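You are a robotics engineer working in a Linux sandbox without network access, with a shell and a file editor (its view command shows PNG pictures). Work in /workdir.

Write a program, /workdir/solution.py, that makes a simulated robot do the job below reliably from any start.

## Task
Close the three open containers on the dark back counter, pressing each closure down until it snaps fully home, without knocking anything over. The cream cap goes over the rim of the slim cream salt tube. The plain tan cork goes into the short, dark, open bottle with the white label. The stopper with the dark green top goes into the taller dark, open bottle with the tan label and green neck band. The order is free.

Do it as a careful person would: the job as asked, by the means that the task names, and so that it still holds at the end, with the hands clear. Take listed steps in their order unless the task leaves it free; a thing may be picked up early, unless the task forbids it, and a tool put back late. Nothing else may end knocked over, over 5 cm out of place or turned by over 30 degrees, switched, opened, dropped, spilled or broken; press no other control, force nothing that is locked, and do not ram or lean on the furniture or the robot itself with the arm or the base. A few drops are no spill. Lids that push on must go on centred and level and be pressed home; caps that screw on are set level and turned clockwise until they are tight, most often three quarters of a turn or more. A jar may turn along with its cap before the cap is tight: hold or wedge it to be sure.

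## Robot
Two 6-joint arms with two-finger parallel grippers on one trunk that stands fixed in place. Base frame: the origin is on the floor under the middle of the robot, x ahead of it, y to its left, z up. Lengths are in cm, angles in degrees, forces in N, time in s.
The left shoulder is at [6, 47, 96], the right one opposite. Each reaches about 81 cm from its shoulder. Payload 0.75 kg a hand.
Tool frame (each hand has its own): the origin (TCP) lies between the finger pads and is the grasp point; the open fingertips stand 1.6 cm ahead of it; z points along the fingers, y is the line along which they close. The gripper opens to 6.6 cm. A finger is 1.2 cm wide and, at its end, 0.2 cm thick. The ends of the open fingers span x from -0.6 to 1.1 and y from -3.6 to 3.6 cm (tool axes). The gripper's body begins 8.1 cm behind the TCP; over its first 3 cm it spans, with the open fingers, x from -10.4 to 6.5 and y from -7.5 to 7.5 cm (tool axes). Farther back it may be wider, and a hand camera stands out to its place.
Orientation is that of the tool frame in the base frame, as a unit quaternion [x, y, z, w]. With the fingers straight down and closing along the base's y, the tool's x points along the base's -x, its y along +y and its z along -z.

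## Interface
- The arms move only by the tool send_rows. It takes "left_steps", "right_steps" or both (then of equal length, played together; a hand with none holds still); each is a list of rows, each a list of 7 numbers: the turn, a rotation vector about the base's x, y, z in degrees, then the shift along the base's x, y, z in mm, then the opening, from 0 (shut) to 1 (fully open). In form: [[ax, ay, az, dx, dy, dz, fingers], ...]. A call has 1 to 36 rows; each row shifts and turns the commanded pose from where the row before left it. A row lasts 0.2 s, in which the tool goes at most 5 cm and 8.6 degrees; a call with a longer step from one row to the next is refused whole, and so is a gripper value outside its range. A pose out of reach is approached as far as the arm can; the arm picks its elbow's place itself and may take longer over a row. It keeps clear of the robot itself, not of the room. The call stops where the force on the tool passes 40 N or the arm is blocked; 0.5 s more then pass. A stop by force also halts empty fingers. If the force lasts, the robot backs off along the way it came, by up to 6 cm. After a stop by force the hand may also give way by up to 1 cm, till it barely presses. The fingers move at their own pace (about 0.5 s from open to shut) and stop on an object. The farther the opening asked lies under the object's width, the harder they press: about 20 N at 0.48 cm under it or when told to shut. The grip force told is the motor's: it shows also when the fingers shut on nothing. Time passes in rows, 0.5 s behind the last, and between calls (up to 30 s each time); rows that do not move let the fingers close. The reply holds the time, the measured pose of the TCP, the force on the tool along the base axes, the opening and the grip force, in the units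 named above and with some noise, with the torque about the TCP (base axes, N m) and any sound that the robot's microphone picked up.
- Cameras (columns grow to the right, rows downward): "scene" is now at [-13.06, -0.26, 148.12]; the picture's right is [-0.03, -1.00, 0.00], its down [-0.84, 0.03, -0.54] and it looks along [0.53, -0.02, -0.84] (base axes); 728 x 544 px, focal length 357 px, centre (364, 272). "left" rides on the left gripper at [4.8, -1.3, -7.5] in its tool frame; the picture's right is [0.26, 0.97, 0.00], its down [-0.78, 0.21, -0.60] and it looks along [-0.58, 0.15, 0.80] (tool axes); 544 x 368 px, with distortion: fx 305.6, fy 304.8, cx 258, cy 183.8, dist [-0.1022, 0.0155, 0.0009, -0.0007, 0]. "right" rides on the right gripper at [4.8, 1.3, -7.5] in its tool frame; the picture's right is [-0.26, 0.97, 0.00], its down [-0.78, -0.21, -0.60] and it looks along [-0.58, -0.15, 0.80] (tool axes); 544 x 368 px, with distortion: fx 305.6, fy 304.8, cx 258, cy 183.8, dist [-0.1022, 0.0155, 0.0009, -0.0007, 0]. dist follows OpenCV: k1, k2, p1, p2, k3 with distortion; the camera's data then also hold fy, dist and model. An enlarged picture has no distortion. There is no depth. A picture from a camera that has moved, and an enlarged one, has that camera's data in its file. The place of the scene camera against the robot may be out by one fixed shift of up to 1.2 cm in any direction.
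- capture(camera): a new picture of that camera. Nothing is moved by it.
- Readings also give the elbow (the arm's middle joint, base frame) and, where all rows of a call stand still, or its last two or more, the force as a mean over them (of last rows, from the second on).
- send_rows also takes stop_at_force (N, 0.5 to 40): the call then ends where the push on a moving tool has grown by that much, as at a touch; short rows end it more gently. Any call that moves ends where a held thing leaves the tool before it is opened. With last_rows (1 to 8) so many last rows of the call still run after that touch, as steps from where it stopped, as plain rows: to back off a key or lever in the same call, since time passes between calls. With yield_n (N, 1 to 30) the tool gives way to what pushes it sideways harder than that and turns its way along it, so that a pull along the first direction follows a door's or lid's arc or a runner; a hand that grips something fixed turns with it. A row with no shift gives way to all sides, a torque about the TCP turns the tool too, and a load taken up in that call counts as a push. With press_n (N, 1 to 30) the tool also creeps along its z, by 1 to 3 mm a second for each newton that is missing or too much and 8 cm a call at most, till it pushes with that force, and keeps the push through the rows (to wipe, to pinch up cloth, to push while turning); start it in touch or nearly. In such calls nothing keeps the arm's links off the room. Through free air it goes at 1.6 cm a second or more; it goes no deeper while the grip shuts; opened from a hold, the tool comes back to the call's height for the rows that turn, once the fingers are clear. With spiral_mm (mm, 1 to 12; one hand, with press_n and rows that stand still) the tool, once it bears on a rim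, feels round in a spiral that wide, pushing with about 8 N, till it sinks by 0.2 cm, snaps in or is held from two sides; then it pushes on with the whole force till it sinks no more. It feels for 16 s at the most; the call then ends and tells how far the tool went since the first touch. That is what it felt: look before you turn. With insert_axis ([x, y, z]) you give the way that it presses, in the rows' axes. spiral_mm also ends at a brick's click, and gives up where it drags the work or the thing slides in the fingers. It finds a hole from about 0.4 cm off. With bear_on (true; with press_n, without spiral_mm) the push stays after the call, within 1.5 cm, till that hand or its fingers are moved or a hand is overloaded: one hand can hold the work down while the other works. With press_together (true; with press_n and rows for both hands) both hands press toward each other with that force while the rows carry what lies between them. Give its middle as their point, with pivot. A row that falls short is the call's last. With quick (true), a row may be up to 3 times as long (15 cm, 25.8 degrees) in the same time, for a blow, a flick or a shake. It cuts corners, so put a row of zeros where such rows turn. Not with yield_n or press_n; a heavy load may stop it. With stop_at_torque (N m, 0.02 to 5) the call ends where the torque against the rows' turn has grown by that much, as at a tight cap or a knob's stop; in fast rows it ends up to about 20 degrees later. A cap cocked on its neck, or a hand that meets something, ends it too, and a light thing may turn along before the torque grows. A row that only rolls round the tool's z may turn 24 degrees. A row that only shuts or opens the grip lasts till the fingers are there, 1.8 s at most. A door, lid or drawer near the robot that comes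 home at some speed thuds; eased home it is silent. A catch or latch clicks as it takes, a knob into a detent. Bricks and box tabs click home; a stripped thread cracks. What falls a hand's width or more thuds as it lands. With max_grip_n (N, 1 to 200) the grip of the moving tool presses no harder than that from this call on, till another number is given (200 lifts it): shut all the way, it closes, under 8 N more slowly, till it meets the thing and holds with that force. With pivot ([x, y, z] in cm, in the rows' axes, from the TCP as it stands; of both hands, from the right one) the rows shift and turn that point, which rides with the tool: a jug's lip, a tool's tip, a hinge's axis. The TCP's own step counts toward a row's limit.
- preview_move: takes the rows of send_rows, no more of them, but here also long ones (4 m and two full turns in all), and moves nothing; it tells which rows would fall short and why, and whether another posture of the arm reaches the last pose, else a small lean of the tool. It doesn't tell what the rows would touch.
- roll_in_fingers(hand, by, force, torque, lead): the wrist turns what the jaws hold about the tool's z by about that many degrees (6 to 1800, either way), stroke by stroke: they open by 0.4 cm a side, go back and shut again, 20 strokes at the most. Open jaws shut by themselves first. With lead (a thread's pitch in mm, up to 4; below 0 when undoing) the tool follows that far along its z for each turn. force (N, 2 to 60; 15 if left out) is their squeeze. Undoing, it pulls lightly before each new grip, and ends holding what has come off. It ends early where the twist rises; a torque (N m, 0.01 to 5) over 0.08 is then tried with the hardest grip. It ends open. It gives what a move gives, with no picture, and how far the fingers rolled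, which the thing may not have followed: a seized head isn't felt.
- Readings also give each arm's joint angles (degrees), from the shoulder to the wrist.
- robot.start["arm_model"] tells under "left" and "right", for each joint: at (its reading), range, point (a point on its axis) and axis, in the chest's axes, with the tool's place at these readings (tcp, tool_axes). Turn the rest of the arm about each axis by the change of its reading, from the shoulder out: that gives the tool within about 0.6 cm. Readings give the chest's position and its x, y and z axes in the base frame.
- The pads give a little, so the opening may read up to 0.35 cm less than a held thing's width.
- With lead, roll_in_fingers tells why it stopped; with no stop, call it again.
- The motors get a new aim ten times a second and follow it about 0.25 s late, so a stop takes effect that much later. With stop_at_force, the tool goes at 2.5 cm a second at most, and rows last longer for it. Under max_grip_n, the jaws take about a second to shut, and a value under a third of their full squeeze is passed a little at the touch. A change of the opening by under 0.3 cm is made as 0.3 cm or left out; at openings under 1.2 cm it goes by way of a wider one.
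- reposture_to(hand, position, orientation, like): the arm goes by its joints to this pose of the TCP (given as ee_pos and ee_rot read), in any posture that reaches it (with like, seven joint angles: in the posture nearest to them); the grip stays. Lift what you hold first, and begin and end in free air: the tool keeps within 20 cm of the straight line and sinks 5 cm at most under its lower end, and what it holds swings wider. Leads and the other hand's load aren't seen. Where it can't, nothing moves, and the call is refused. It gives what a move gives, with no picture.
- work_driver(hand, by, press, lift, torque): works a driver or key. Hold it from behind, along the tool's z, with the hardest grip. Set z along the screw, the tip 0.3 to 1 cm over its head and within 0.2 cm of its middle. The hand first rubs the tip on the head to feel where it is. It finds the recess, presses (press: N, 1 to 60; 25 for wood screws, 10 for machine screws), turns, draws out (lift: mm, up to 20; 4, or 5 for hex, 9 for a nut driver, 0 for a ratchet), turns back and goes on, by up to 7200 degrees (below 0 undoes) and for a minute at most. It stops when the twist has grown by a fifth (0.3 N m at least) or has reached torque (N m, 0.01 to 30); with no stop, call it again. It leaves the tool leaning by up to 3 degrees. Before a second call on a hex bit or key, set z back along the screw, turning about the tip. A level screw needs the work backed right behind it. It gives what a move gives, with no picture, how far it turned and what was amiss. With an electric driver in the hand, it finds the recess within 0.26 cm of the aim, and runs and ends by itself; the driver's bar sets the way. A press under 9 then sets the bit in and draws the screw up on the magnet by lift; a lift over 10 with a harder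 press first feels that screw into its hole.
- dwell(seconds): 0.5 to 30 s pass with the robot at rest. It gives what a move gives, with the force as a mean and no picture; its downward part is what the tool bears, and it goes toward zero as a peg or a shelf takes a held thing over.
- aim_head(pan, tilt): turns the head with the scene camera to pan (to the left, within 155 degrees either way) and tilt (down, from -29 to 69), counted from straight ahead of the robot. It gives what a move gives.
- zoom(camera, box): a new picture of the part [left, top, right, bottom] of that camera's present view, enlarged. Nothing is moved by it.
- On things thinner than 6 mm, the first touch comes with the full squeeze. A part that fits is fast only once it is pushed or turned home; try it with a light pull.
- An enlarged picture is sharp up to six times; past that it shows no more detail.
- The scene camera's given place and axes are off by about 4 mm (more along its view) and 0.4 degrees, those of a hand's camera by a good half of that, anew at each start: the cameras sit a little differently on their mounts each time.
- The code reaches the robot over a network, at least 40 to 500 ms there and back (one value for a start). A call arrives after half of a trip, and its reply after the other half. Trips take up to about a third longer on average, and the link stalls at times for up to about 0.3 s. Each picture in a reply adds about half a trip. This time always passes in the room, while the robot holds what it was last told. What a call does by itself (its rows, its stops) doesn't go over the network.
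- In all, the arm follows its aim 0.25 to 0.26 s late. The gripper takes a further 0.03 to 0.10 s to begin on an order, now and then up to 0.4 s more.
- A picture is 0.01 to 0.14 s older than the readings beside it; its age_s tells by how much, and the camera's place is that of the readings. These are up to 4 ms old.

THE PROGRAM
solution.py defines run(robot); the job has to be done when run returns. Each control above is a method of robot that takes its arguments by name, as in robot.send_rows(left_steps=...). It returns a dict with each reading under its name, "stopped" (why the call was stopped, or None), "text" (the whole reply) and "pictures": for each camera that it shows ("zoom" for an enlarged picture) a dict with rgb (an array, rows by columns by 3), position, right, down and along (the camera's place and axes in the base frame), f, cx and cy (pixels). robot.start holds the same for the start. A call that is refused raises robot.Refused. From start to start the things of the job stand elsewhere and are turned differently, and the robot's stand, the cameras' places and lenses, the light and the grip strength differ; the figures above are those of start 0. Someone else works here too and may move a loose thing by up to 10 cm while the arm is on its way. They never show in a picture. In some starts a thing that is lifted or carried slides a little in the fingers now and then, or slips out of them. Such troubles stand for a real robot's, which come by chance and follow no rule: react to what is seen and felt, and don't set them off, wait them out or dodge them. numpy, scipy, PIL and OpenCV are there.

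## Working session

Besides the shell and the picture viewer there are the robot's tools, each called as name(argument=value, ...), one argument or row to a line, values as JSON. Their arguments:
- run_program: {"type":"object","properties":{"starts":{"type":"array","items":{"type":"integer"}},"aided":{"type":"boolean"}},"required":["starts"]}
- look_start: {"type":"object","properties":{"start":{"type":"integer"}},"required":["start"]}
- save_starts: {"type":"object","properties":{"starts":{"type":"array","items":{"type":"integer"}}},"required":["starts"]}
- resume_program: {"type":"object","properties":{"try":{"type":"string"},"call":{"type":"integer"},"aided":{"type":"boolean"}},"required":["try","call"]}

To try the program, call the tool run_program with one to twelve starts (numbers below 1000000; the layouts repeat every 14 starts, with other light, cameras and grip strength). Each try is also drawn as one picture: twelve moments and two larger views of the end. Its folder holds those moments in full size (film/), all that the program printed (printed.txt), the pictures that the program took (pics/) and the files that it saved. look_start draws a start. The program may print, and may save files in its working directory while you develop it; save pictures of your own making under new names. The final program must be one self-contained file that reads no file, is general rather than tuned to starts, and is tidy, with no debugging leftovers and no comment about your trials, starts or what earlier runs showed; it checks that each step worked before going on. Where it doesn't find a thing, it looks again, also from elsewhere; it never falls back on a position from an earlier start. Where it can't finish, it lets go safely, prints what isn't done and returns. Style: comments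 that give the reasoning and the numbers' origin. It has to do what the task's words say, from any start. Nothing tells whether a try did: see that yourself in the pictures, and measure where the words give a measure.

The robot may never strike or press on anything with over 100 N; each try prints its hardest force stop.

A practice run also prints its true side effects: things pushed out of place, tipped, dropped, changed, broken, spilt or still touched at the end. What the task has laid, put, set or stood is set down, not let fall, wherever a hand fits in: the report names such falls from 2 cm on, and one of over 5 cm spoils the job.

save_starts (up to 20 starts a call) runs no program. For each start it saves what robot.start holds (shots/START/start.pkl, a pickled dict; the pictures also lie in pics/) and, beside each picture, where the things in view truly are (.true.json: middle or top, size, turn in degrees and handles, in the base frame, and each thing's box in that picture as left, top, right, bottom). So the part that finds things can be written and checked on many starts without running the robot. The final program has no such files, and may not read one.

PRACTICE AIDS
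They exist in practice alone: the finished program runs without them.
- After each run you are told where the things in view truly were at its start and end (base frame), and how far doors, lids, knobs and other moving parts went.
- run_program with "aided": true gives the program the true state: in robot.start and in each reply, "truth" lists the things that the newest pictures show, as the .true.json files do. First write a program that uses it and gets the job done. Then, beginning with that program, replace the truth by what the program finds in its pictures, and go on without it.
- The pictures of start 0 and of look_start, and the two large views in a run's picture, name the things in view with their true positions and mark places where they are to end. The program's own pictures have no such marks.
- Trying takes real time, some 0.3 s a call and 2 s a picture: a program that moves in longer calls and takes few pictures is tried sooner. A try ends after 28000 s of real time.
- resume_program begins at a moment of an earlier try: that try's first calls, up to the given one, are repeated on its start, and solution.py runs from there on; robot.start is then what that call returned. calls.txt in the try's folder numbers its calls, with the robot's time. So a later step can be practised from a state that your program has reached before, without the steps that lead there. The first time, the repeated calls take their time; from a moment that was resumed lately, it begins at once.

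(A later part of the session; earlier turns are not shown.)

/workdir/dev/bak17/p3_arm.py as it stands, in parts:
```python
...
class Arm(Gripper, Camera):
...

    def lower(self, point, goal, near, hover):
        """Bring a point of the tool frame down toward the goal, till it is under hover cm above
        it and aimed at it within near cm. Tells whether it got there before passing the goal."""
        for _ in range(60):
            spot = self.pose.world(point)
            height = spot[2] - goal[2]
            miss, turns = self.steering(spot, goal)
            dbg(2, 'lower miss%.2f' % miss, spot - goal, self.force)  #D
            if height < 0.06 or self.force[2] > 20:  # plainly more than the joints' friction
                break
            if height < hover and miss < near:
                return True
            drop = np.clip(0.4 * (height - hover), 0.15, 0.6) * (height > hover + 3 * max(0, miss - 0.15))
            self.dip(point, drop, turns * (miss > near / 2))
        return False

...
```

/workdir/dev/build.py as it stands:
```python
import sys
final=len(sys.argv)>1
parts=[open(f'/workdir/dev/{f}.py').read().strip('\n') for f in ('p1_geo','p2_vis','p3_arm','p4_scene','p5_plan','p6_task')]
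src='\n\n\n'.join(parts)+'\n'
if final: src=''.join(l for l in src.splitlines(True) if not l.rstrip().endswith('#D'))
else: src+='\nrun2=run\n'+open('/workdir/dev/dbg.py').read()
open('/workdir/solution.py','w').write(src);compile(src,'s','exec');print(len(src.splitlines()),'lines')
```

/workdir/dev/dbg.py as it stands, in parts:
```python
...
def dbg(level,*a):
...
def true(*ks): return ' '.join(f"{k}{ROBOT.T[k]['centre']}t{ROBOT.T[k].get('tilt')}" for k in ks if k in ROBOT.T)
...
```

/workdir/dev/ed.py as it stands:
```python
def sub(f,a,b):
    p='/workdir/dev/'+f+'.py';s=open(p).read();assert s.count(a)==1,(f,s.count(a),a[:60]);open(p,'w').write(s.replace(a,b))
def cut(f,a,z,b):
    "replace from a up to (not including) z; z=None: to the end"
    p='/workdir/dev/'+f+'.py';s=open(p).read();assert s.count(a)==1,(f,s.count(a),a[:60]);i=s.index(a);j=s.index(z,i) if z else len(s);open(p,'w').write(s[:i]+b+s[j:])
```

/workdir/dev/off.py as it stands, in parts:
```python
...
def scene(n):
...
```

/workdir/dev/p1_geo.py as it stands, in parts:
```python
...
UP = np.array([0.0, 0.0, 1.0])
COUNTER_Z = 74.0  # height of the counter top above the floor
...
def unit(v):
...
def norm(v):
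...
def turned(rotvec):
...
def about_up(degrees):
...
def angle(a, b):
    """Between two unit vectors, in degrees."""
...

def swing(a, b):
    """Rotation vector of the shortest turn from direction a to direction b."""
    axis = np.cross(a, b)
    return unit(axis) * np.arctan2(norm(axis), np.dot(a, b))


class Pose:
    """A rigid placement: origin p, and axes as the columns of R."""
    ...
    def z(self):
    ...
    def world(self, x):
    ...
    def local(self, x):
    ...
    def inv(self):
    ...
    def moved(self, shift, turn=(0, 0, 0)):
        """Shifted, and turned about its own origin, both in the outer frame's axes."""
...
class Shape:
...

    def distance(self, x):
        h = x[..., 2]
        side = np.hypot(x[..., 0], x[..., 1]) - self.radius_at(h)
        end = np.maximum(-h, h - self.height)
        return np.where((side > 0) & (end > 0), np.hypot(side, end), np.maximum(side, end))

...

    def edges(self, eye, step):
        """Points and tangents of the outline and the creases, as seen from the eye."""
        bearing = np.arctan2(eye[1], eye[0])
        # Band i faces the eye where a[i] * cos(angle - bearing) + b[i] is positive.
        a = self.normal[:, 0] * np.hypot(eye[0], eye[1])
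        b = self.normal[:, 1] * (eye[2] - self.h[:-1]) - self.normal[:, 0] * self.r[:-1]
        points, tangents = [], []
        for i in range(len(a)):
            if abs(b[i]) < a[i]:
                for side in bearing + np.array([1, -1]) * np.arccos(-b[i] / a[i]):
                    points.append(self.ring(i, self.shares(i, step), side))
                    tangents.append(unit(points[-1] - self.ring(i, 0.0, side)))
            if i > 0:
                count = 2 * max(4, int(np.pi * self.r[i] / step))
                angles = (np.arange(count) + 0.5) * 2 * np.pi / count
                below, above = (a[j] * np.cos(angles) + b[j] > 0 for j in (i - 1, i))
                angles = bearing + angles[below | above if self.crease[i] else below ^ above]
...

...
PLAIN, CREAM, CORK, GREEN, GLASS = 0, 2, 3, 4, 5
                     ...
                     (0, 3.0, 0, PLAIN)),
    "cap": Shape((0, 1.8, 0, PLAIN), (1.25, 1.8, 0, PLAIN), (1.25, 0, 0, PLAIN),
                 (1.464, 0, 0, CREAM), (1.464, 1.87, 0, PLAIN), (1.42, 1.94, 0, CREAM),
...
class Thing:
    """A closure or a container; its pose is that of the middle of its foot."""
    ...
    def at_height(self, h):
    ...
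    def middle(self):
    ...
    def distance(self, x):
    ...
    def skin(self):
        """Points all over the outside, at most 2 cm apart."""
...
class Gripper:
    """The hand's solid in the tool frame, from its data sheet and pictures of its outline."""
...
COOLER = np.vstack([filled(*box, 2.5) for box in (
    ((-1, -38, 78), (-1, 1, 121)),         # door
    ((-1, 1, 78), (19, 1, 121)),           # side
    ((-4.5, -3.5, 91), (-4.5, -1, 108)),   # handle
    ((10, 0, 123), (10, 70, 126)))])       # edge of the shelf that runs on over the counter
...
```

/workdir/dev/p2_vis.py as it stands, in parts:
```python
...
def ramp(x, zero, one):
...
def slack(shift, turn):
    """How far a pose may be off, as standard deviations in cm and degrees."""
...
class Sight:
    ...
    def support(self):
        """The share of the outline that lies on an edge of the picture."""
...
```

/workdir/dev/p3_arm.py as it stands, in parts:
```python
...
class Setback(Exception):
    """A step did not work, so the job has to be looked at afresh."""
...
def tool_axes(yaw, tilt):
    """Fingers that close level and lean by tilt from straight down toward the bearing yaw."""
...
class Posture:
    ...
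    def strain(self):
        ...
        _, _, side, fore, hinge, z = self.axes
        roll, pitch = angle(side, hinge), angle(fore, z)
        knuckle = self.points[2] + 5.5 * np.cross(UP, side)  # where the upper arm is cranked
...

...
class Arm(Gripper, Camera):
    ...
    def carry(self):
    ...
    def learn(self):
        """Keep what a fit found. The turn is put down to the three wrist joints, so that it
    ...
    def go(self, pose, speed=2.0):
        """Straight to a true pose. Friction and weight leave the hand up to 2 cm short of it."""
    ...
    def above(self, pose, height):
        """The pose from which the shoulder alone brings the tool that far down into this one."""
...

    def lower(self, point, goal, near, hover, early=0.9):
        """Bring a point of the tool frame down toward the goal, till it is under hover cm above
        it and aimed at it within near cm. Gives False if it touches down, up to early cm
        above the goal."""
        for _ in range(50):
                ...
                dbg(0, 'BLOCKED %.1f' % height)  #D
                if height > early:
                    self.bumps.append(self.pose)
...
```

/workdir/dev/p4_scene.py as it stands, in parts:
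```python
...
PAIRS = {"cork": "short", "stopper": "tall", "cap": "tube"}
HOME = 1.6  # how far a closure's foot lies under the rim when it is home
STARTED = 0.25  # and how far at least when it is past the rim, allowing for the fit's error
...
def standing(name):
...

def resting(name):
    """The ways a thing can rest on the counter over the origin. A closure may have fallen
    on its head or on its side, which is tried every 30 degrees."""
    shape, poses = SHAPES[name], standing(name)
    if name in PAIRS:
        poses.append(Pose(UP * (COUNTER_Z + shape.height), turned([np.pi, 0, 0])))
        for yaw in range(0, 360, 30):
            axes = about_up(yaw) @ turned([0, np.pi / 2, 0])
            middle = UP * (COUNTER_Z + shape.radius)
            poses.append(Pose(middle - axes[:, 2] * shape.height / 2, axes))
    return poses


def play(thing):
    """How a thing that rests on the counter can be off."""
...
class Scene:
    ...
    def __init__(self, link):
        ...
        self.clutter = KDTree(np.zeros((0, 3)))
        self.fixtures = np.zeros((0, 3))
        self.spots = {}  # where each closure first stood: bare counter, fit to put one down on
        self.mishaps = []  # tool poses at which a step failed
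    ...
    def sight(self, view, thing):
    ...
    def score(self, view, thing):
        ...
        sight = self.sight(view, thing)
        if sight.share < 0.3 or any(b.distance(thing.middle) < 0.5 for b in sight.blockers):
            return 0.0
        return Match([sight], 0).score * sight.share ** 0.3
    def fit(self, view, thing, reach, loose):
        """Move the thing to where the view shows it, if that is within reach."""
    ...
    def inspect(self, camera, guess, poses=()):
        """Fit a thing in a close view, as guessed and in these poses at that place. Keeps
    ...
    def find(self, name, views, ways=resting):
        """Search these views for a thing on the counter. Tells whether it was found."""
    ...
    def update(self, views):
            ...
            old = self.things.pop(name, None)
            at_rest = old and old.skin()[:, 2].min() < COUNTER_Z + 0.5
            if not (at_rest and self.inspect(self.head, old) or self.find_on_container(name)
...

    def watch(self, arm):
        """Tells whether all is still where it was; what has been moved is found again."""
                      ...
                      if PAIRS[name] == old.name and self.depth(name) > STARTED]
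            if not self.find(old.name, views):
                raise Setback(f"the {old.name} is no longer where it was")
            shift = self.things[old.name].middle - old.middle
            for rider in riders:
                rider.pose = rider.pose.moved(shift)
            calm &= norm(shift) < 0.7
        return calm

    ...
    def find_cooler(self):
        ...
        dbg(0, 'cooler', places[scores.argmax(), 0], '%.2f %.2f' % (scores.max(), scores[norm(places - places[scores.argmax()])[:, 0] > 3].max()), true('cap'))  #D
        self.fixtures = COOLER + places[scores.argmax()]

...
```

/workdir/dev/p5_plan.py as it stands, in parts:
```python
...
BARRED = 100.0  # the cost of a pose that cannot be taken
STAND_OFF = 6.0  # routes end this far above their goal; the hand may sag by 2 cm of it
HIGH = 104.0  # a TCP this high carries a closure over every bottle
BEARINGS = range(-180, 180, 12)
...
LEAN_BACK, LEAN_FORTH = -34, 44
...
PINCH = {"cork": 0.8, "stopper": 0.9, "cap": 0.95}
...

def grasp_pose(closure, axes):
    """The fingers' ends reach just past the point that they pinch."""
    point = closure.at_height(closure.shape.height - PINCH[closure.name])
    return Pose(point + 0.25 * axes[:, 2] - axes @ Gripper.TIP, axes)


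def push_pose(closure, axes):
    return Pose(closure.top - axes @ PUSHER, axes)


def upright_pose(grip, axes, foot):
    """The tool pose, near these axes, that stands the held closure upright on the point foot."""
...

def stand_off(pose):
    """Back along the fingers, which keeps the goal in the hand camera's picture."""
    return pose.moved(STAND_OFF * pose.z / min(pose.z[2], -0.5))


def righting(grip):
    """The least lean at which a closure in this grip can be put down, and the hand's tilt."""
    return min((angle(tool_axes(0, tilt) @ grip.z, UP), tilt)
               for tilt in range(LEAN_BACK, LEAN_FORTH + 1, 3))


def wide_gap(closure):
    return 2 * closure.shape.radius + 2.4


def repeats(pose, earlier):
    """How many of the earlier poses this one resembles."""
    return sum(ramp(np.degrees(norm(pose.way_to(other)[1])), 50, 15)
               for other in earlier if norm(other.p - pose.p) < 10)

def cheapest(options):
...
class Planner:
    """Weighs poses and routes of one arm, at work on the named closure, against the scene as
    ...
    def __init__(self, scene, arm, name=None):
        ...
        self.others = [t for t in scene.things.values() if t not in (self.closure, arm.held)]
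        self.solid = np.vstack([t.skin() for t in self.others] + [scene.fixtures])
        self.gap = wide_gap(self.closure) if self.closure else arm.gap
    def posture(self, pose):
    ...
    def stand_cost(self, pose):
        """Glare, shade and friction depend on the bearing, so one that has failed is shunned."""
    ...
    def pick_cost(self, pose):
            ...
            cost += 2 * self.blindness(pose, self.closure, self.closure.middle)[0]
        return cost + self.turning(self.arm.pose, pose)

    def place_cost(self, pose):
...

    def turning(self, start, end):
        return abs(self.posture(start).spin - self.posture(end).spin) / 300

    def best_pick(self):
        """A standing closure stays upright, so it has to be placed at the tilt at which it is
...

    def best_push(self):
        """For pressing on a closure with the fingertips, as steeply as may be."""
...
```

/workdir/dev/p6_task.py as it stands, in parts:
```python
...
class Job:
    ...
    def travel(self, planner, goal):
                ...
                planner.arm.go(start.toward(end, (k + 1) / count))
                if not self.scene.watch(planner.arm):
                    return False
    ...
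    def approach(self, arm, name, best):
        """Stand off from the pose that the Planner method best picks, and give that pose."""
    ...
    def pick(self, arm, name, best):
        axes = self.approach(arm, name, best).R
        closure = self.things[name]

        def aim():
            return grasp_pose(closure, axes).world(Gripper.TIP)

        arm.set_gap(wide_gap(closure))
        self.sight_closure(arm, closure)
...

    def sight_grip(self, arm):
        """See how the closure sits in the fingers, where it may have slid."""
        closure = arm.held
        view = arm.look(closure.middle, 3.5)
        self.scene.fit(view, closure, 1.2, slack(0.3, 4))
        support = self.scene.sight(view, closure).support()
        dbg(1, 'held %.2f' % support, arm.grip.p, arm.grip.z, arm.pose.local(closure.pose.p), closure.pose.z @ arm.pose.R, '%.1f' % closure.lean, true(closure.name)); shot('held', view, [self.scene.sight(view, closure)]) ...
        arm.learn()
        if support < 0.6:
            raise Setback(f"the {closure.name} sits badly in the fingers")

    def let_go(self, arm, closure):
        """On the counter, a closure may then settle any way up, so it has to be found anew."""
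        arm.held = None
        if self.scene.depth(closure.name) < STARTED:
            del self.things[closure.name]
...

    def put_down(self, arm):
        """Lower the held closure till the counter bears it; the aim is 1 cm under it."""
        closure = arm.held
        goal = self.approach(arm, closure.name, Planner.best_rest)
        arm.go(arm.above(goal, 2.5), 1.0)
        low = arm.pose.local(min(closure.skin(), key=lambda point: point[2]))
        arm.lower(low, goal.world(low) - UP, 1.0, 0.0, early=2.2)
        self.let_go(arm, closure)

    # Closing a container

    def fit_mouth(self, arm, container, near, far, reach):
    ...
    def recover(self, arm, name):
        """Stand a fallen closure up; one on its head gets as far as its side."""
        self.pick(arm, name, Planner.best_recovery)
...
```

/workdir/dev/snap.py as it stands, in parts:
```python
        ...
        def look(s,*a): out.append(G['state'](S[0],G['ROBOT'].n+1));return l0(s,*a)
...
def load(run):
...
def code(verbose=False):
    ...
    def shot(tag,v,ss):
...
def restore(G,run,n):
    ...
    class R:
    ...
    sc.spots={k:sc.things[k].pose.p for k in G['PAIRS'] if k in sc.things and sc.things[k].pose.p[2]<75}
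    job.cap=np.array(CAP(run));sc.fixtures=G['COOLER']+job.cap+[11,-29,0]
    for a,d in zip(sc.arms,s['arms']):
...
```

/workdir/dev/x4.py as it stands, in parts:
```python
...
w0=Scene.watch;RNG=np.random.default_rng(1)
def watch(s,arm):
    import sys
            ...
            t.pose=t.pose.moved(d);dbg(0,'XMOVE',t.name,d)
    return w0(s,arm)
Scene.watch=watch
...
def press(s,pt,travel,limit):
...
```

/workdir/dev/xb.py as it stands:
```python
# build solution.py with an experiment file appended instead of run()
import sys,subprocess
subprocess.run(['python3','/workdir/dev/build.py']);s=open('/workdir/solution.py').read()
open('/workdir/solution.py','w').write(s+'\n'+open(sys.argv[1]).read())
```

```bash
cd /workdir/dev; mkdir -p bak22; cp p?_*.py bak22/; cat > /tmp/e.py <<'E'
import sys;sys.path.insert(0,'/workdir/dev')
from ed import *
sub('p1_geo','(1.25, 1.8, 0, PLAIN), (1.25, 0, 0, PLAIN),','(1.25, 1.8, 0, PLAIN), (1.25, 0, 0, CREAM),')
sub('p1_geo','''    def edges(self, eye, step):
        return self.shape.edges''','''    def lowest(self):
        return min(self.skin(), key=lambda point: point[2])

    def way_onto(self, spot):
        """The shift that rests it, turned as it is, on that spot."""
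        return spot - np.r_[self.middle[:2], self.lowest()[2]]

    def edges(self, eye, step):
        return self.shape.edges''')
cut('p3_arm',"        roll, pitch = angle(side, hinge)","    def distance(self, x):\n        \"\"\"From the two",'''        shoulder, elbow = self.points[1:3]
        stoop, roll, pitch = angle(UP, unit(elbow - shoulder)), angle(side, hinge), angle(fore, z)
        knuckle = elbow + 5.5 * np.cross(UP, side)  # where the upper arm is cranked
        return max(ramp(self.reach, 52, 59), ramp(stoop, 55, 66), ramp(roll, 30, 140),
                   ramp(pitch, 35, 14), ramp(pitch, 105, 122), ramp(abs(self.spin), 110, 165),
                   ramp(-knuckle[1], 53, 56))

''')
cut('p4_scene','def resting(name):','def play','''def resting(name):
    """The ways a thing can rest on the counter over the origin. A closure may have fallen
    on its head or its side, with its peg up or down; that is tried every 30 degrees."""
    if name not in PAIRS:
        return standing(name)
    ways = [(0, 0), (0, 180), *itertools.product(range(0, 360, 30), LYING[name])]
    poses = [Pose([0, 0, 0], about_up(yaw) @ turned([0, np.radians(lean), 0]))
             for yaw, lean in ways]
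    return [pose.moved(Thing(name, pose).way_onto(UP * COUNTER_Z)) for pose in poses]


''')
sub('p4_scene','HOME = 1.6 ','LYING = {"cork": (90, 78), "stopper": (90, 70), "cap": (90,)}  # leans that their profiles allow\nHOME = 1.6 ')
sub('p4_scene','old.skin()[:, 2].min() <','old.lowest()[2] <')
sub('p4_scene','        self.fixtures = np.zeros((0, 3))\n','        self.cooler = np.array([200.0, 0, 0])  # out of the way until it has been found\n')
sub('p4_scene','self.fixtures = COOLER + places[scores.argmax()]','self.cooler = places[scores.argmax(), 0]')
sub('p5_plan','[scene.fixtures]','[scene.cooler + COOLER]')
sub('p4_scene','''        if sight.share < 0.3 or any(b.distance(thing.middle) < 0.5 for b in sight.blockers):
            return 0.0''','''        beyond, left, _ = thing.middle - self.cooler
        room = min([max(-beyond, left)] + [b.distance(thing.middle) for b in sight.blockers])
        if sight.share < 0.3 or room < 0.5:
            return 0.0''')
sub('p4_scene','''            if not self.find(old.name, views):
                raise Setback(f"the {old.name} is no longer where it was")
            shift = self.things[old.name].middle - old.middle
            for rider in riders:
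                rider.pose = rider.pose.moved(shift)
            calm &= norm(shift) < 0.7
''','''            if self.find(old.name, views):
                shift = self.things[old.name].middle - old.middle
                for rider in riders:
                    rider.pose = rider.pose.moved(shift)
                calm &= norm(shift) < 0.7
            elif old.name in PAIRS and old is not wanted:  # too low to be in the way
                del self.things[old.name]
            else:
                raise Setback(f"the {old.name} is no longer where it was")
''')
sub('p4_scene','def watch(self, arm):','def watch(self, arm, wanted):')
sub('p6_task','self.scene.watch(planner.arm)','self.scene.watch(planner.arm, planner.closure)')
cut('p5_plan','def grasp_pose','def push_pose','''def grasp_pose(closure, axes):
    """The fingers' ends reach just past the point that they pinch, and a little farther round
    a lying closure, which could else be squeezed out."""
    point = closure.at_height(closure.shape.height - PINCH[closure.name])
    past = 0.55 if 45 < closure.lean < 135 else 0.25
    return Pose(point + past * axes[:, 2] - axes @ Gripper.TIP, axes)


''')
cut('p5_plan','def stand_off','def wide_gap','''def stand_off(pose):
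    """Up, and back along the fingers, which keeps the goal in the hand camera's picture."""
    return pose.moved(STAND_OFF * (UP + pose.z * [1, 1, 0] / min(pose.z[2], -0.6)))


def upright_tilt(grip):
    """The tilt of the hand at which a closure in this grip is upright."""
    return np.degrees(np.arctan2(-grip.z[0], -grip.z[2]))


def resting_tilt(grip):
    """The tilt at which to put down a closure in this grip, after a cost. It should stand,
    or else lie flat; from halfway between it would tumble."""
    tilts = np.arange(LEAN_BACK, LEAN_FORTH + 1)
    leans = abs((tilts - upright_tilt(grip) + 180) % 360 - 180)
    return min(zip(np.minimum(leans, 15 + abs(leans - 85)) / 3, tilts))


''')
cut('p5_plan','    def best_pick(self):','    def best_push','''    def grasps(self):
        """Grips across the closure's axis, each with the tool poses that give it."""
        axis = self.closure.pose.z
        along = np.degrees(np.arctan2(axis[1], axis[0]))
        for tilt in (10, 20, 30, 40) if axis[2] > 0.7 else np.linspace(LEAN_BACK, LEAN_FORTH, 9):
            for yaws in [BEARINGS] if abs(axis[2]) > 0.7 else [[along], [along + 180]]:
                poses = [grasp_pose(self.closure, tool_axes(yaw, tilt)) for yaw in yaws]
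                yield poses[0].inv() @ self.closure.pose, poses

    def places(self, grip):
        """Costs and tool poses for putting a closure in this grip on its container. A tilt of
        about 22 degrees shows the hand's camera most of the mouth, and one over 60 none of it."""
        tilt, mouth = upright_tilt(grip), self.container.top
        poses = [upright_pose(grip, tool_axes(yaw, tilt), mouth) for yaw in BEARINGS]
        cost = min(((tilt - 22) / 25) ** 2, abs(tilt) / 15)
        return [(cost + self.place_cost(pose), pose) for pose in poses if -92 < tilt < 62]

    def best_pick(self):
        """For taking the closure so that it can go straight on to its container."""
        options = []
        for grip, poses in self.grasps():
            places = [(cost, self.posture(pose).spin) for cost, pose in self.places(grip)]
            for pose in poses if places else ():
                spin = self.posture(pose).spin
                then = min(cost + TURNING * abs(spin - there) for cost, there in places)
                options.append((self.pick_cost(pose) + then, pose))
        return cheapest(options)

    def best_place(self):
        return cheapest((cost + self.turning(pose), pose)
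                        for cost, pose in self.places(self.arm.grip))

    def best_recovery(self):
        """For taking a closure that lies badly so that it can be put down better."""
        return cheapest((self.pick_cost(pose) + resting_tilt(grip)[0], pose)
                        for grip, poses in self.grasps() for pose in poses)

    def best_rest(self):
        """For putting the held closure down on the counter, with room to take it again."""
        grip, options = self.arm.grip, []
        for spot, yaw in itertools.product(self.scene.spots.values(), BEARINGS):
            pose = Pose([0, 0, 0], tool_axes(yaw, resting_tilt(grip)[1]))
            pose.p = Thing(self.closure.name, pose @ grip).way_onto(spot)
            options.append((self.stand_cost(pose) + self.turning(pose)
                            + 5 * ramp(norm(self.solid - spot).min(), 9, 2) ** 2, pose))
        return cheapest(options)

''')
cut('p5_plan','    def turning(self, start, end):','    def grasps','''    def turning(self, pose):
        return TURNING * abs(self.posture(pose).spin - self.arm.posture.spin)

''')
sub('p5_plan','return cost + self.turning(self.arm.pose, pose)','return cost + self.turning(pose)')
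sub('p5_plan','STAND_OFF = 6.0 ','TURNING = 1 / 300  # and of a degree of spin in the wrist\nSTAND_OFF = 6.0 ')
sub('p6_task','''        axes = self.approach(arm, name, best).R
        closure = self.things[name]

        def aim''','''        axes = self.approach(arm, name, best).R
        if self.things[name].lean > 45:  # just how it lies shows only from close by
            self.scene.inspect(arm, self.things[name], resting(name))
            axes = self.approach(arm, name, best).R
        closure = self.things[name]

        def aim''')
cut('p6_task','    def sight_grip','    def let_go','''    def sight_grip(self, arm):
        """See how the closure sits in the fingers, where it may have slid or swivelled."""
        closure, tip = arm.held, Pose(Gripper.TIP)
        view = arm.look(closure.middle, 3.5)
        for swivel in np.radians([0, 15, -15, 30, -30]):
            closure.pose = arm.pose @ tip.moved(0, [0, swivel, 0]) @ tip.inv() @ arm.grip
            for reach in 1.2, 0.3:
                self.scene.fit(view, closure, reach, slack(0.3, 4))
            dbg(1, 'held %.2f' % self.scene.sight(view, closure).support(), arm.grip.p, arm.grip.z, arm.pose.local(closure.pose.p), closure.pose.z @ arm.pose.R, '%.1f' % closure.lean, true(closure.name)); shot('held', view, [self.scene.sight(view, closure)])  #D
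            if self.scene.sight(view, closure).support() > 0.62:  # a good fit has over 0.75
                return arm.learn()
        arm.carry()
        raise Setback(f"the {closure.name} sits badly in the fingers")

''')
cut('p6_task','    def put_down','    # Closing a container','''    def put_down(self, arm):
        """Lower the held closure till the counter bears it with about 5 N."""
        closure = arm.held
        goal = self.approach(arm, closure.name, Planner.best_rest)
        arm.go(arm.above(goal, 3), 1.0)
        low = arm.pose.local(closure.lowest())
        arm.lower(low, goal.world(low), 0.3, 0.7)
        arm.press(low, 1.3, arm.drag + 5)
        self.let_go(arm, closure)

''')
sub('p3_arm',', hover, early=0.9):',', hover):')
sub('p3_arm','Gives False if it touches down, up to early cm\n        above the goal."""','Gives False if it touches down a little early."""')
sub('p3_arm','if height > early:','if height > 0.9:')
sub('p6_task','"""Stand a fallen closure up; one on its head gets as far as its side."""','"""Put a badly lying closure elsewhere; one on its head gets as far as its side."""')
E
python3 /tmp/e.py; sed -i "s/sc.fixtures=G\['COOLER'\]+job.cap/sc.cooler=job.cap/" snap.py
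sed -i 's/def watch(s,arm):/def watch(s,arm,w):/;s/return w0(s,arm)/return w0(s,arm,w)/' x4.py; python3 build.py
cat > u10.py <<'E'
# how often can a lying / inverted closure be handled?
from snap import *
import time
G=code();rng=np.random.default_rng(0)
for run in('021_start140','021_start146','021_start150','021_start144'):
    n=[s['n'] for s in load(run)[2] if 'watch' in s['stack']][0];j=restore(G,run,n);sc=j.scene;o=[]
    for name in G['PAIRS']:
        old=sc.things[name];R=G['resting'](name)
        for k in [1]+list(rng.integers(2,len(R),2)):
            sc.things[name]=G['Thing'](name,R[k].moved(old.middle*[1,1,0]));t=time.time()
            c,p,a=min(((*(G['Planner'].best_recovery if k==1 else G['Planner'].best_pick)(G['Planner'](sc,a,name)),a) for a in sc.arms),key=lambda x:x[0])
            g=p.inv()@sc.things[name].pose;o.append('%s%d %s %.0f %s>%d'%(name[:2],sc.things[name].lean,a.name[0],c,G['yt'](p.R),G['upright_tilt'](g)))
        sc.things[name]=old
    print(run,' | '.join(o),'%.0fs'%(time.time()-t))
E
python3 u10.py
```

```text
1807 lines
021_start140 co180 l 13 -60/44>-136 | co90 l 106 120/34>55 | co78 l 9 30/34>43 | st180 r 14 -12/34>146 | st90 r 9 0/24>-65 | st90 r 106 -90/34>55 | ca180 r 13 72/34>146 | ca90 r 107 -90/34>55 | ca90 r 107 180/34>55 1s
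021_start146 co180 l 15 -144/34>146 | co78 l 13 180/15>-63 | co90 l 13 180/15>-75 | st180 r 14 156/34>145 | st90 r 105 -120/34>55 | st70 r 12 -90/5>-74 | ca180 r 17 120/34>146 | ca90 l 105 30/34>55 | ca90 r 11 120/34>55 1s
021_start150 co180 l 11 24/34>146 | co90 l 7 0/34>55 | co90 l 6 30/34>55 | st180 r 13 -60/34>146 | st70 l 109 150/25>-45 | st70 r 10 -120/15>-84 | ca180 r 11 0/34>146 | ca90 r 13 30/24>-65 | ca90 r 8 0/34>55 0s
021_start144 co180 l 15 36/44>-136 | co78 r 110 0/15>-63 | co90 l 13 150/15>-75 | st180 l 14 -24/44>-136 | st90 r 108 -90/34>55 | st70 l 105 90/24>45 | ca180 l 14 12/44>-136 | ca90 r 108 60/34>55 | ca90 l 107 180/34>55 1s
```

```bash
cd /workdir/dev; cat > /tmp/e.py <<'E'
import sys;sys.path.insert(0,'/workdir/dev')
from ed import *
sub('p1_geo','def swing(a, b):','''def heading(v):
    return np.degrees(np.arctan2(v[1], v[0]))


def swing(a, b):''')
sub('p5_plan','''        along = np.degrees(np.arctan2(axis[1], axis[0]))
''','''        along = heading(axis)
''')
cut('p5_plan','    def best_rest','    def best_push','''    def retake_cost(self, closure):
        """Of a closure that has been put down. If it lies, only a hand that leans fully over
        its top can stand it up."""
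        cost = 5 * ramp(norm(self.solid - closure.middle).min(), 9, 2) ** 2
        if closure.lean > 45:
            along = heading(closure.pose.z)
            grasps = tool_axes(along, LEAN_BACK), tool_axes(along + 180, LEAN_FORTH)
            cost += min(20, *(self.stand_cost(grasp_pose(closure, axes)) for axes in grasps))
        return cost

    def best_rest(self):
        """For putting the held closure down on the counter, with room to take it again."""
        name, grip, options = self.closure.name, self.arm.grip, []
        for spot, yaw in itertools.product(self.scene.spots.values(), BEARINGS):
            pose = Pose([0, 0, 0], tool_axes(yaw, resting_tilt(grip)[1]))
            pose.p = Thing(name, pose @ grip).way_onto(spot)
            options.append((self.stand_cost(pose) + self.turning(pose)
                            + self.retake_cost(Thing(name, pose @ grip)), pose))
        return cheapest(options)

''')
E
python3 /tmp/e.py; python3 xb.py x4.py
```

```text
1821 lines
```

run_program(
  starts=[28,29,34,39],
  aided=true,
)

```text
start 28: the program ran to its end; ended at 868 s after 689 calls; force stops 0; side effects: none; picture: runs/023_start28/film.png
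truly, at the start (base frame, cm): salt tube middle [47.9, 2.4, 78.4], turned 42.0 degrees; gin bottle middle [46.2, 23.2, 82.1], turned 103.0 degrees; gin bottle middle [45.9, -21.1, 84.5], turned -171.0 degrees; gin bottle stopper middle [41.0, 6.0, 75.5], turned -90.0 degrees; tall ribbed glass middle [57.0, 17.6, 80.2], turned -46.0 degrees; syrup bottle cap middle [56.0, -24.0, 94.6], turned -98.0 degrees; salt tube cap middle [43.0, -2.0, 75.0], turned -90.0 degrees; ribbed glass middle [57.0, 26.0, 78.4], turned -57.0 degrees; gin bottle stopper middle [42.0, -10.0, 75.5], turned -90.0 degrees; ribbed glass middle [57.0, 34.0, 78.4], turned -68.0 degrees; tall ribbed glass middle [65.5, 24.8, 80.2], turned -13.0 degrees; ribbed glass middle [65.5, 16.4, 78.4], turned -2.0 degrees; ribbed glass middle [65.5, 8.1, 78.4], turned 9.0 degrees; tall ribbed glass middle [57.0, 42.5, 80.2], turned -79.0 degrees; syrup bottle middle [56.0, -24.0, 84.6], turned -98.0 degrees
truly, at the end (base frame, cm): salt tube middle [47.7, 2.3, 78.4], turned 43.0 degrees; gin bottle middle [46.2, 23.2, 82.1], turned 103.0 degrees; gin bottle middle [45.9, -21.1, 84.5], turned -171.0 degrees; gin bottle stopper middle [46.2, 23.2, 90.1], turned -134.0 degrees; syrup bottle cap middle [56.0, -24.0, 94.6], turned -98.0 degrees; gin bottle stopper middle [44.1, -17.0, 75.3], turned 22.0 degrees; salt tube cap middle [47.7, 2.3, 82.1], turned -118.0 degrees; tall ribbed glass middle [57.0, 17.6, 80.2], turned -46.0 degrees; ribbed glass middle [57.0, 26.0, 78.4], turned -57.0 degrees; syrup bottle middle [56.0, -24.0, 84.6], turned -98.0 degrees; wine cooler door middle [55.8, -50.1, 97.5], turned to 0.0 degrees (shut 0.0, open 88.0); ribbed glass middle [57.0, 34.0, 78.4], turned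 -68.0 degrees; tall ribbed glass middle [57.0, 42.5, 80.2], turned -79.0 degrees; vermouth bottle cap middle [63.5, -40.6, 106.2], turned -97.0 degrees
truly, parts that move: wine cooler door turns from 0 (shut) to 88 (open) degrees: 0 at the start, 0 to 0 on the way, 0 at the end; middle drawer slides from 0 (shut) to 360 (open) mm: 0 at the start, 0 to 0 on the way, 0 at the end
Setback: the cork slipped out of the fingers
Setback: the stopper slipped out of the fingers
Setback: the cap slipped out of the fingers
Setback: neither hand can get at the stopper
Setback: the cap would not go on
Setback: the cap would not go on
Setback: neither hand can get at the stopper
Setback: neither hand can get at the stopper
Setback: neither hand can get at the stopper
Setback: neither hand can get at the stopper
Setback: neither hand can get at the stopper
Setback: neither hand can get at the stopper
Not done: the stopper is not snapped home on its container.

start 29: the program ran to its end; ended at 718 s after 686 calls; force stops 0; side effects: salt tube/cap on the floor; picture: runs/023_start29/film.png
truly, at the start (base frame, cm): salt tube middle [42.1, -0.4, 78.4], turned -6.0 degrees; gin bottle middle [41.2, 19.0, 82.1], turned 10.0 degrees; gin bottle middle [40.3, -17.5, 84.5], turned 103.0 degrees; syrup bottle cap middle [51.0, -19.0, 94.6], turned -98.0 degrees; gin bottle stopper middle [37.0, -5.0, 75.5], turned -90.0 degrees; gin bottle stopper middle [36.0, 11.0, 75.5], turned -90.0 degrees; salt tube cap middle [38.0, 3.0, 75.0], turned -90.0 degrees; syrup bottle middle [51.0, -19.0, 84.6], turned -98.0 degrees; tall ribbed glass middle [52.0, 22.6, 80.2], turned -46.0 degrees; wine cooler door middle [50.8, -45.1, 97.5], turned to 0.0 degrees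 (shut 0.0, open 88.0); ribbed glass middle [52.0, 31.0, 78.4], turned -57.0 degrees
truly, at the end (base frame, cm): salt tube middle [42.1, -0.4, 78.4], turned -6.0 degrees; gin bottle middle [41.2, 19.0, 82.1], turned 10.0 degrees; gin bottle middle [40.3, -17.5, 84.5], turned 103.0 degrees; gin bottle stopper middle [40.3, -17.5, 95.0], turned 77.0 degrees; syrup bottle cap middle [51.0, -19.0, 94.6], turned -98.0 degrees; gin bottle stopper middle [28.4, 16.0, 75.2], turned -115.0 degrees; wine cooler door middle [50.8, -45.1, 97.5], turned to 0.0 degrees (shut 0.0, open 88.0); vermouth bottle cap middle [58.5, -35.6, 106.2], turned -97.0 degrees; tall ribbed glass middle [52.0, 22.6, 80.2], turned -46.0 degrees; syrup bottle middle [51.0, -19.0, 84.6], turned -98.0 degrees; ribbed glass middle [52.0, 31.0, 78.4], turned -57.0 degrees; vermouth bottle middle [58.5, -35.6, 92.7], turned -97.0 degrees; ribbed glass middle [52.0, 39.0, 78.4], turned -68.0 degrees; tall ribbed glass middle [52.0, 47.5, 80.2], turned -79.0 degrees; ball scoop middle [63.4, -41.4, 122.3], turned -145.0 degrees; tall ribbed glass middle [60.5, 29.8, 80.2], turned -13.0 degrees
truly, parts that move: wine cooler door turns from 0 (shut) to 88 (open) degrees: 0 at the start, 0 to 0 on the way, 0 at the end; middle drawer slides from 0 (shut) to 360 (open) mm: 0 at the start, 0 to 0 on the way, 0 at the end; right drawer slides from 0 (shut) to 360 (open) mm: 0 at the start, 0 to 0 on the way, 0 at the end
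Setback: the cork slipped out of the fingers
Setback: the stopper slipped out of the fingers
Setback: the cap slipped out of the fingers
Setback: the arm fell short
Setback: the stopper is not clearly seen over its container
Setback: neither hand can get at the cap
Setback: the arm fell short
Setback: neither hand can get at the cap
Setback: the arm fell short
Setback: the right hand has no room to work on the cap
Setback: the arm fell short
Setback: neither hand can get at the cap
Setback: the arm fell short
Setback: neither hand can get at the cap
Setback: the arm fell short
Setback: neither hand can get at the cap
Setback: the arm fell short
Setback: neither hand can get at the cap
Not done: the cork is not snapped home on its container.
Not done: the cap is not snapped home on its container.

start 34: the program ran to its end; ended at 1595 s after 1005 calls; force stops 1, the hardest at 45 N; side effects: none; picture: runs/023_start34/film.png
truly, at the start (base frame, cm): salt tube middle [33.1, -0.8, 78.4], turned -92.0 degrees; gin bottle middle [31.5, 17.8, 82.1], turned 143.0 degrees; gin bottle middle [32.3, -20.5, 84.5], turned 167.0 degrees; syrup bottle cap middle [51.0, -24.0, 94.6], turned -98.0 degrees; gin bottle stopper middle [37.0, -10.0, 75.5], turned -90.0 degrees; gin bottle stopper middle [36.0, 6.0, 75.5], turned -90.0 degrees; syrup bottle middle [51.0, -24.0, 84.6], turned -98.0 degrees; salt tube cap middle [38.0, -2.0, 75.0], turned -90.0 degrees; tall ribbed glass middle [52.0, 17.6, 80.2], turned -46.0 degrees; wine cooler door middle [50.8, -50.1, 97.5], turned to 0.0 degrees (shut 0.0, open 88.0); ribbed glass middle [52.0, 26.0, 78.4], turned -57.0 degrees; vermouth bottle middle [58.5, -40.6, 92.7], turned -97.0 degrees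; ribbed glass middle [60.5, 8.1, 78.4], turned 9.0 degrees; ribbed glass middle [60.5, 16.4, 78.4], turned -2.0 degrees; ribbed glass middle [52.0, 34.0, 78.4], turned -68.0 degrees; tall ribbed glass middle [60.5, 24.8, 80.2], turned -13.0 degrees
truly, at the end (base frame, cm): 
truly, parts that move: wine cooler door turns from 0 (shut) to 88 (open) degrees: 0 at the start, 0 to 0 on the way, 0 at the end; middle drawer slides from 0 (shut) to 360 (open) mm: 0 at the start, 0 to 0 on the way, 0 at the end; right drawer slides from 0 (shut) to 360 (open) mm: 0 at the start, 0 to 0 on the way, 0 at the end
Setback: the cork slipped out of the fingers
Setback: the stopper slipped out of the fingers
Setback: the cap slipped out of the fingers
Setback: the arm fell short
Setback: the arm fell short
Setback: the cap would not go on
Setback: stopped in row 5 (left hand): the force on the tool passed its limit at 45 N (the readings are from after the stop); the commanded pose is now the measured one
Setback: the arm fell short
Setback: the arm fell short
Setback: the arm fell short
Setback: the right hand has no clear way
All three closures have snapped home.

start 39: the program ran to its end; ended at 883 s after 858 calls; force stops 0; side effects: none; picture: runs/023_start39/film.png
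truly, at the start (base frame, cm): salt tube middle [46.7, 5.3, 78.4], turned 84.0 degrees; gin bottle middle [30.9, 18.8, 82.1], turned 38.0 degrees; gin bottle middle [33.9, -11.1, 84.5], turned -177.0 degrees; syrup bottle cap middle [51.0, -19.0, 94.6], turned -98.0 degrees; gin bottle stopper middle [37.0, -5.0, 75.5], turned -90.0 degrees; syrup bottle middle [51.0, -19.0, 84.6], turned -98.0 degrees; salt tube cap middle [38.0, 3.0, 75.0], turned -90.0 degrees; gin bottle stopper middle [36.0, 11.0, 75.5], turned -90.0 degrees; tall ribbed glass middle [52.0, 22.6, 80.2], turned -46.0 degrees; wine cooler door middle [50.8, -45.1, 97.5], turned to 0.0 degrees (shut 0.0, open 88.0); vermouth bottle middle [58.5, -35.6, 92.7], turned -97.0 degrees; ribbed glass middle [52.0, 31.0, 78.4], turned -57.0 degrees; amaro bottle cap middle [75.0, -13.4, 102.9], turned -108.0 degrees; snack dish middle [65.0, -3.6, 79.6], turned -90.0 degrees; snack dish middle [65.0, -3.6, 78.8], turned -90.0 degrees; ribbed glass middle [52.0, 39.0, 78.4], turned -68.0 degrees
truly, at the end (base frame, cm): salt tube middle [46.7, 5.3, 78.4], turned 84.0 degrees; gin bottle middle [30.9, 18.8, 82.1], turned 38.0 degrees; gin bottle middle [33.9, -11.1, 84.5], turned -177.0 degrees; gin bottle stopper middle [33.9, -11.1, 95.0], turned -33.0 degrees; syrup bottle cap middle [51.0, -19.0, 94.6], turned -98.0 degrees; gin bottle stopper middle [35.5, 15.1, 75.2], turned 25.0 degrees; wine cooler door middle [50.8, -45.1, 97.5], turned to 0.0 degrees (shut 0.0, open 88.0); tall ribbed glass middle [52.0, 22.6, 80.2], turned -46.0 degrees; vermouth bottle cap middle [58.5, -35.6, 106.2], turned -97.0 degrees; ribbed glass middle [52.0, 31.0, 78.4], turned -57.0 degrees; syrup bottle middle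 [51.0, -19.0, 84.6], turned -98.0 degrees; salt tube cap middle [37.7, 2.6, 75.5], turned -102.0 degrees; ribbed glass middle [52.0, 39.0, 78.4], turned -68.0 degrees; vermouth bottle middle [58.5, -35.6, 92.7], turned -97.0 degrees; tall ribbed glass middle [52.0, 47.5, 80.2], turned -79.0 degrees; tall ribbed glass middle [60.5, 29.8, 80.2], turned -13.0 degrees
truly, parts that move: wine cooler door turns from 0 (shut) to 88 (open) degrees: 0 at the start, 0 to 0 on the way, 0 at the end; middle drawer slides from 0 (shut) to 360 (open) mm: 0 at the start, 0 to 0 on the way, 0 at the end
Setback: the cork slipped out of the fingers
Setback: the stopper slipped out of the fingers
Setback: the cap slipped out of the fingers
Setback: neither hand can get at the cork
Setback: the arm fell short
Setback: neither hand can get at the cork
Setback: the left hand has no clear way
Setback: the left hand has no clear way
Setback: the left hand has no clear way
Setback: the left hand has no clear way
Setback: the arm fell short
Setback: neither hand can get at the cork
Setback: neither hand can get at the cork
Setback: the left hand has no room to work on the cap
Setback: neither hand can get at the cork
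Setback: neither hand can get at the cork
Setback: the left hand has no room to work on the cap
Setback: neither hand can get at the cork
Not done: the cork is not snapped home on its container.
Not done: the cap is not snapped home on its container.
```

```bash
cd /workdir/dev; python3 build.py; python3 rep.py 023 | sed 's/<\[[0-9]*\] the [a-z]* slipped out of the fingers>//; s/XDROP [^>]*>/X>/'
```

```text
1821 lines
023_start28 calls 689 Not done: the stopper is not snapped home on its c <[14] MODE drop0> 
  [14]  cork l 2.71 -60/10 <[44] X>  
  [61]  stopper r 3.02 -24/10 <[92] X>  
  [109]  cap r 4.08 72/30 <[141] X>  
  [158]  cork l 3.12 -12/10 ->-54/11 IN SNAP F18 dr0.21 d1.68 <[245] neither hand can get at the stopper> 
  [254]  cap l 5.63 -48/30 ->-99/30 r r r r r <[476] the cap would not go on> ->-98/29 r r r r r <[585] the cap would not go on> ->-74/29 IN SNAP F20 dr0.26 d1.65 <[635] neither hand can get at the stopper> <[644] neither hand can get at the stopper> <[653] neither hand can get at the stopper> <[662] neither hand can get at the stopper> <[671] neither hand can get at the stopper> <[680] neither hand can get at the stopper>
023_start29 calls 686 Not done: the cap is not snapped home on its conta <[14] MODE drop1> 
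  [14]  cork l 3.35 12/20 ->59/20 <[45] X> #[46]['heard: thud']  
  [62]  stopper r 2.74 60/10 ->100/11 <[98] X>  
  [115]  cap l 3.66 -48/20 ->-100/21 <[149] X> #[150]['heard: thud, thud']  
  [169]  cork l 10.43 -26/34 ?cap[172] 
  [191]  cork l 10.19 -26/34 #[197]["left hand out of reach, approached as far as the arm can:  <[197] the arm fell short> 
  [215]  stopper r 9.61 30/34 ?cap[218] 
  [224]  stopper r 9.52 30/34 ?cap[227] 
  [243]  stopper r 9.48 30/34 ->60/39 <[340] the stopper is not clearly seen over its container> ->60/39 IN SNAP F14 dr0.08 d1.56 <[390] neither hand can get at the cap> 
  [399]  cork l 11.15 -26/34 
  [415]  cork l 10.98 -26/34 #[421]["left hand out of reach, approached as far as the arm can:  <[421] the arm fell short> <[435] neither hand can get at the cap> 
  [444]  cork l 12.35 -26/34 
  [460]  cork l 12.22 -26/34 #[466]["left hand out of reach, approached as far as the arm can:  <[466] the arm fell short> 
  [485] RECO cap r 9.87 34/24 ?cap[488] 
  [491] RECO cap r 100.10 24/40 <[491] the right hand has no room to work on the cap> 
  [504]  cork l 12.63 -26/34 
  [514]  cork l 12.18 -26/34 #[520]["left hand out of reach, approached as far as the arm can:  <[520] the arm fell short> <[534] neither hand can get at the cap> 
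  [543]  cork l 13.31 -26/34 
  [559]  cork l 13.19 -26/34 #[565]["left hand out of reach, approached as far as the arm can:  <[565] the arm fell short> <[579] neither hand can get at the cap> 
  [588]  cork l 13.95 -26/5 
  [598]  cork l 13.79 -26/34 #[610]["left hand out of reach, approached as far as the arm can:  <[610] the arm fell short> <[624] neither hand can get at the cap> 
  [633]  cork l 14.34 -26/34 
  [649]  cork l 14.20 -26/34 #[655]["left hand out of reach, approached as far as the arm can:  <[655] the arm fell short> <[674] neither hand can get at the cap>
023_start34 calls 1005 All three closures have snapped home. <[14] MODE drop0> 
  [14]  cork l 2.74 -108/10 <[44] X>  
  [61]  stopper r 3.47 -180/20 <[97] X>  
  [114]  cap r 5.34 132/20 <[150] X>  
  [167] RECO cork l 17.14 36/34 
  [180] RECO cork l 16.88 36/34 #[186]["left hand out of reach, approached as far as the arm can:  <[186] the arm fell short> 
  [200] RECO stopper r 16.60 -36/34 route101.3[200] 
  [222] RECO stopper r 16.40 -36/34 #[228]["right hand out of reach, approached as far as the arm can: <[228] the arm fell short> route101.3[229] 
  [242]  cap r 5.30 132/20 ->168/21 r <[340] the cap would not go on> ->95/21 IN SNAP F24 dr0.26 d1.60 
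  [397] RECO cork l 18.42 36/44 
  [410] RECO cork l 17.95 36/44 ->rest-144/34 route79.7[432] #[451][, 'stopped in row 5 (left hand): the force on the tool pass <[451] stopped in row 5 (left hand): the force on the tool passed its limit a> ->rest-144/34 route96.6[470] 
  [484] RECO stopper r 17.60 -36/34 route102.1[484] 
  [506] RECO stopper r 17.42 -36/34 #[512]["right hand out of reach, approached as far as the arm can: <[512] the arm fell short> route89.5[513] 
  [526]  cork l 18.35 -144/5 
  [542]  cork l 17.87 -144/5 ->-96/81 route66.4[565] IN SNAP F25 dr0.21 d1.53 
  [624] RECO stopper r 18.60 -36/34 route102.0[624] 
  [646] RECO stopper r 18.43 -36/34 #[652]["right hand out of reach, approached as far as the arm can: <[652] the arm fell short> route97.4[653] 
  [666] RECO stopper r 18.63 -36/44 route105.6[666] #[685]["right hand out of reach, approached as far as the arm can: <[685] the arm fell short> route95.4[685] 
  [698] RECO stopper r 18.79 -84/34 route73.2[698] 
  [714] RECO stopper r 18.62 -84/34 ->rest120/44 route10000.0[734] <[734] the right hand has no clear way> ->rest120/44 route123.3[735] 
  [778] RECO stopper r 9.48 119/24 
  [797] RECO stopper r 9.21 119/24 slid1.0[825] ->rest-24/4 
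  [878]  stopper r 11.14 156/34 route89.2[878] 
  [897]  stopper r 10.93 156/34 ->84/56 route89.2[923] slid0.4[945] IN SNAP F17 dr0.08 d1.57
023_start39 calls 858 Not done: the cap is not snapped home on its conta <[14] MODE drop0> 
  [14]  cork l 4.96 84/20 <[45] X>  
  [62]  stopper l 5.33 -108/40 <[94] X>  
  [111]  cap l 4.11 0/20 <[143] X>  <[160] neither hand can get at the cork> 
  [169] RECO stopper l 12.85 -132/34 
  [185] RECO stopper l 12.61 -132/34 ->rest-12/44 
  [252] RECO cap l 14.41 24/34 
  [268] RECO cap l 14.22 24/34 #[274]["left hand out of reach, approached as far as the arm can:  <[274] the arm fell short> <[288] neither hand can get at the cork> 
  [297]  stopper l 9.40 -24/5 
  [313]  stopper l 8.86 -20/5 ->-120/71 route20000.0[335] <[335] the left hand has no clear way> ->-120/71 route20000.0[336] <[336] the left hand has no clear way> ->-120/71 route20000.0[336] <[336] the left hand has no clear way> ->-120/71 route20000.0[336] <[336] the left hand has no clear way> ->rest-24/14 
  [378] RECO cap l 15.41 24/34 
  [394] RECO cap l 15.22 24/34 #[400]["left hand out of reach, approached as far as the arm can:  <[400] the arm fell short> <[414] neither hand can get at the cork> 
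  [423]  stopper l 8.80 -23/15 
  [436]  stopper l 8.63 -23/24 ->-108/65 r IN SNAP F15 dr0.09 d1.57 
  [553] RECO cap l 15.62 60/34 
  [563] RECO cap l 15.50 60/34 ->rest0/44 <[635] neither hand can get at the cork> 
  [644]  cap l 9.79 -2/44 
  [657]  cap l 107.29 178/34 <[657] the left hand has no room to work on the cap> <[670] neither hand can get at the cork> 
  [679] RECO cap l 7.04 -2/5 
  [692] RECO cap l 6.80 -2/15 ->rest-12/9 <[744] neither hand can get at the cork> 
  [753]  cap l 10.63 -11/44 
  [766]  cap l 107.22 169/34 <[766] the left hand has no room to work on the cap> <[779] neither hand can get at the cork> 
  [788] RECO cap l 7.22 -11/5 
  [801] RECO cap l 7.11 -11/5 ->rest168/1
```

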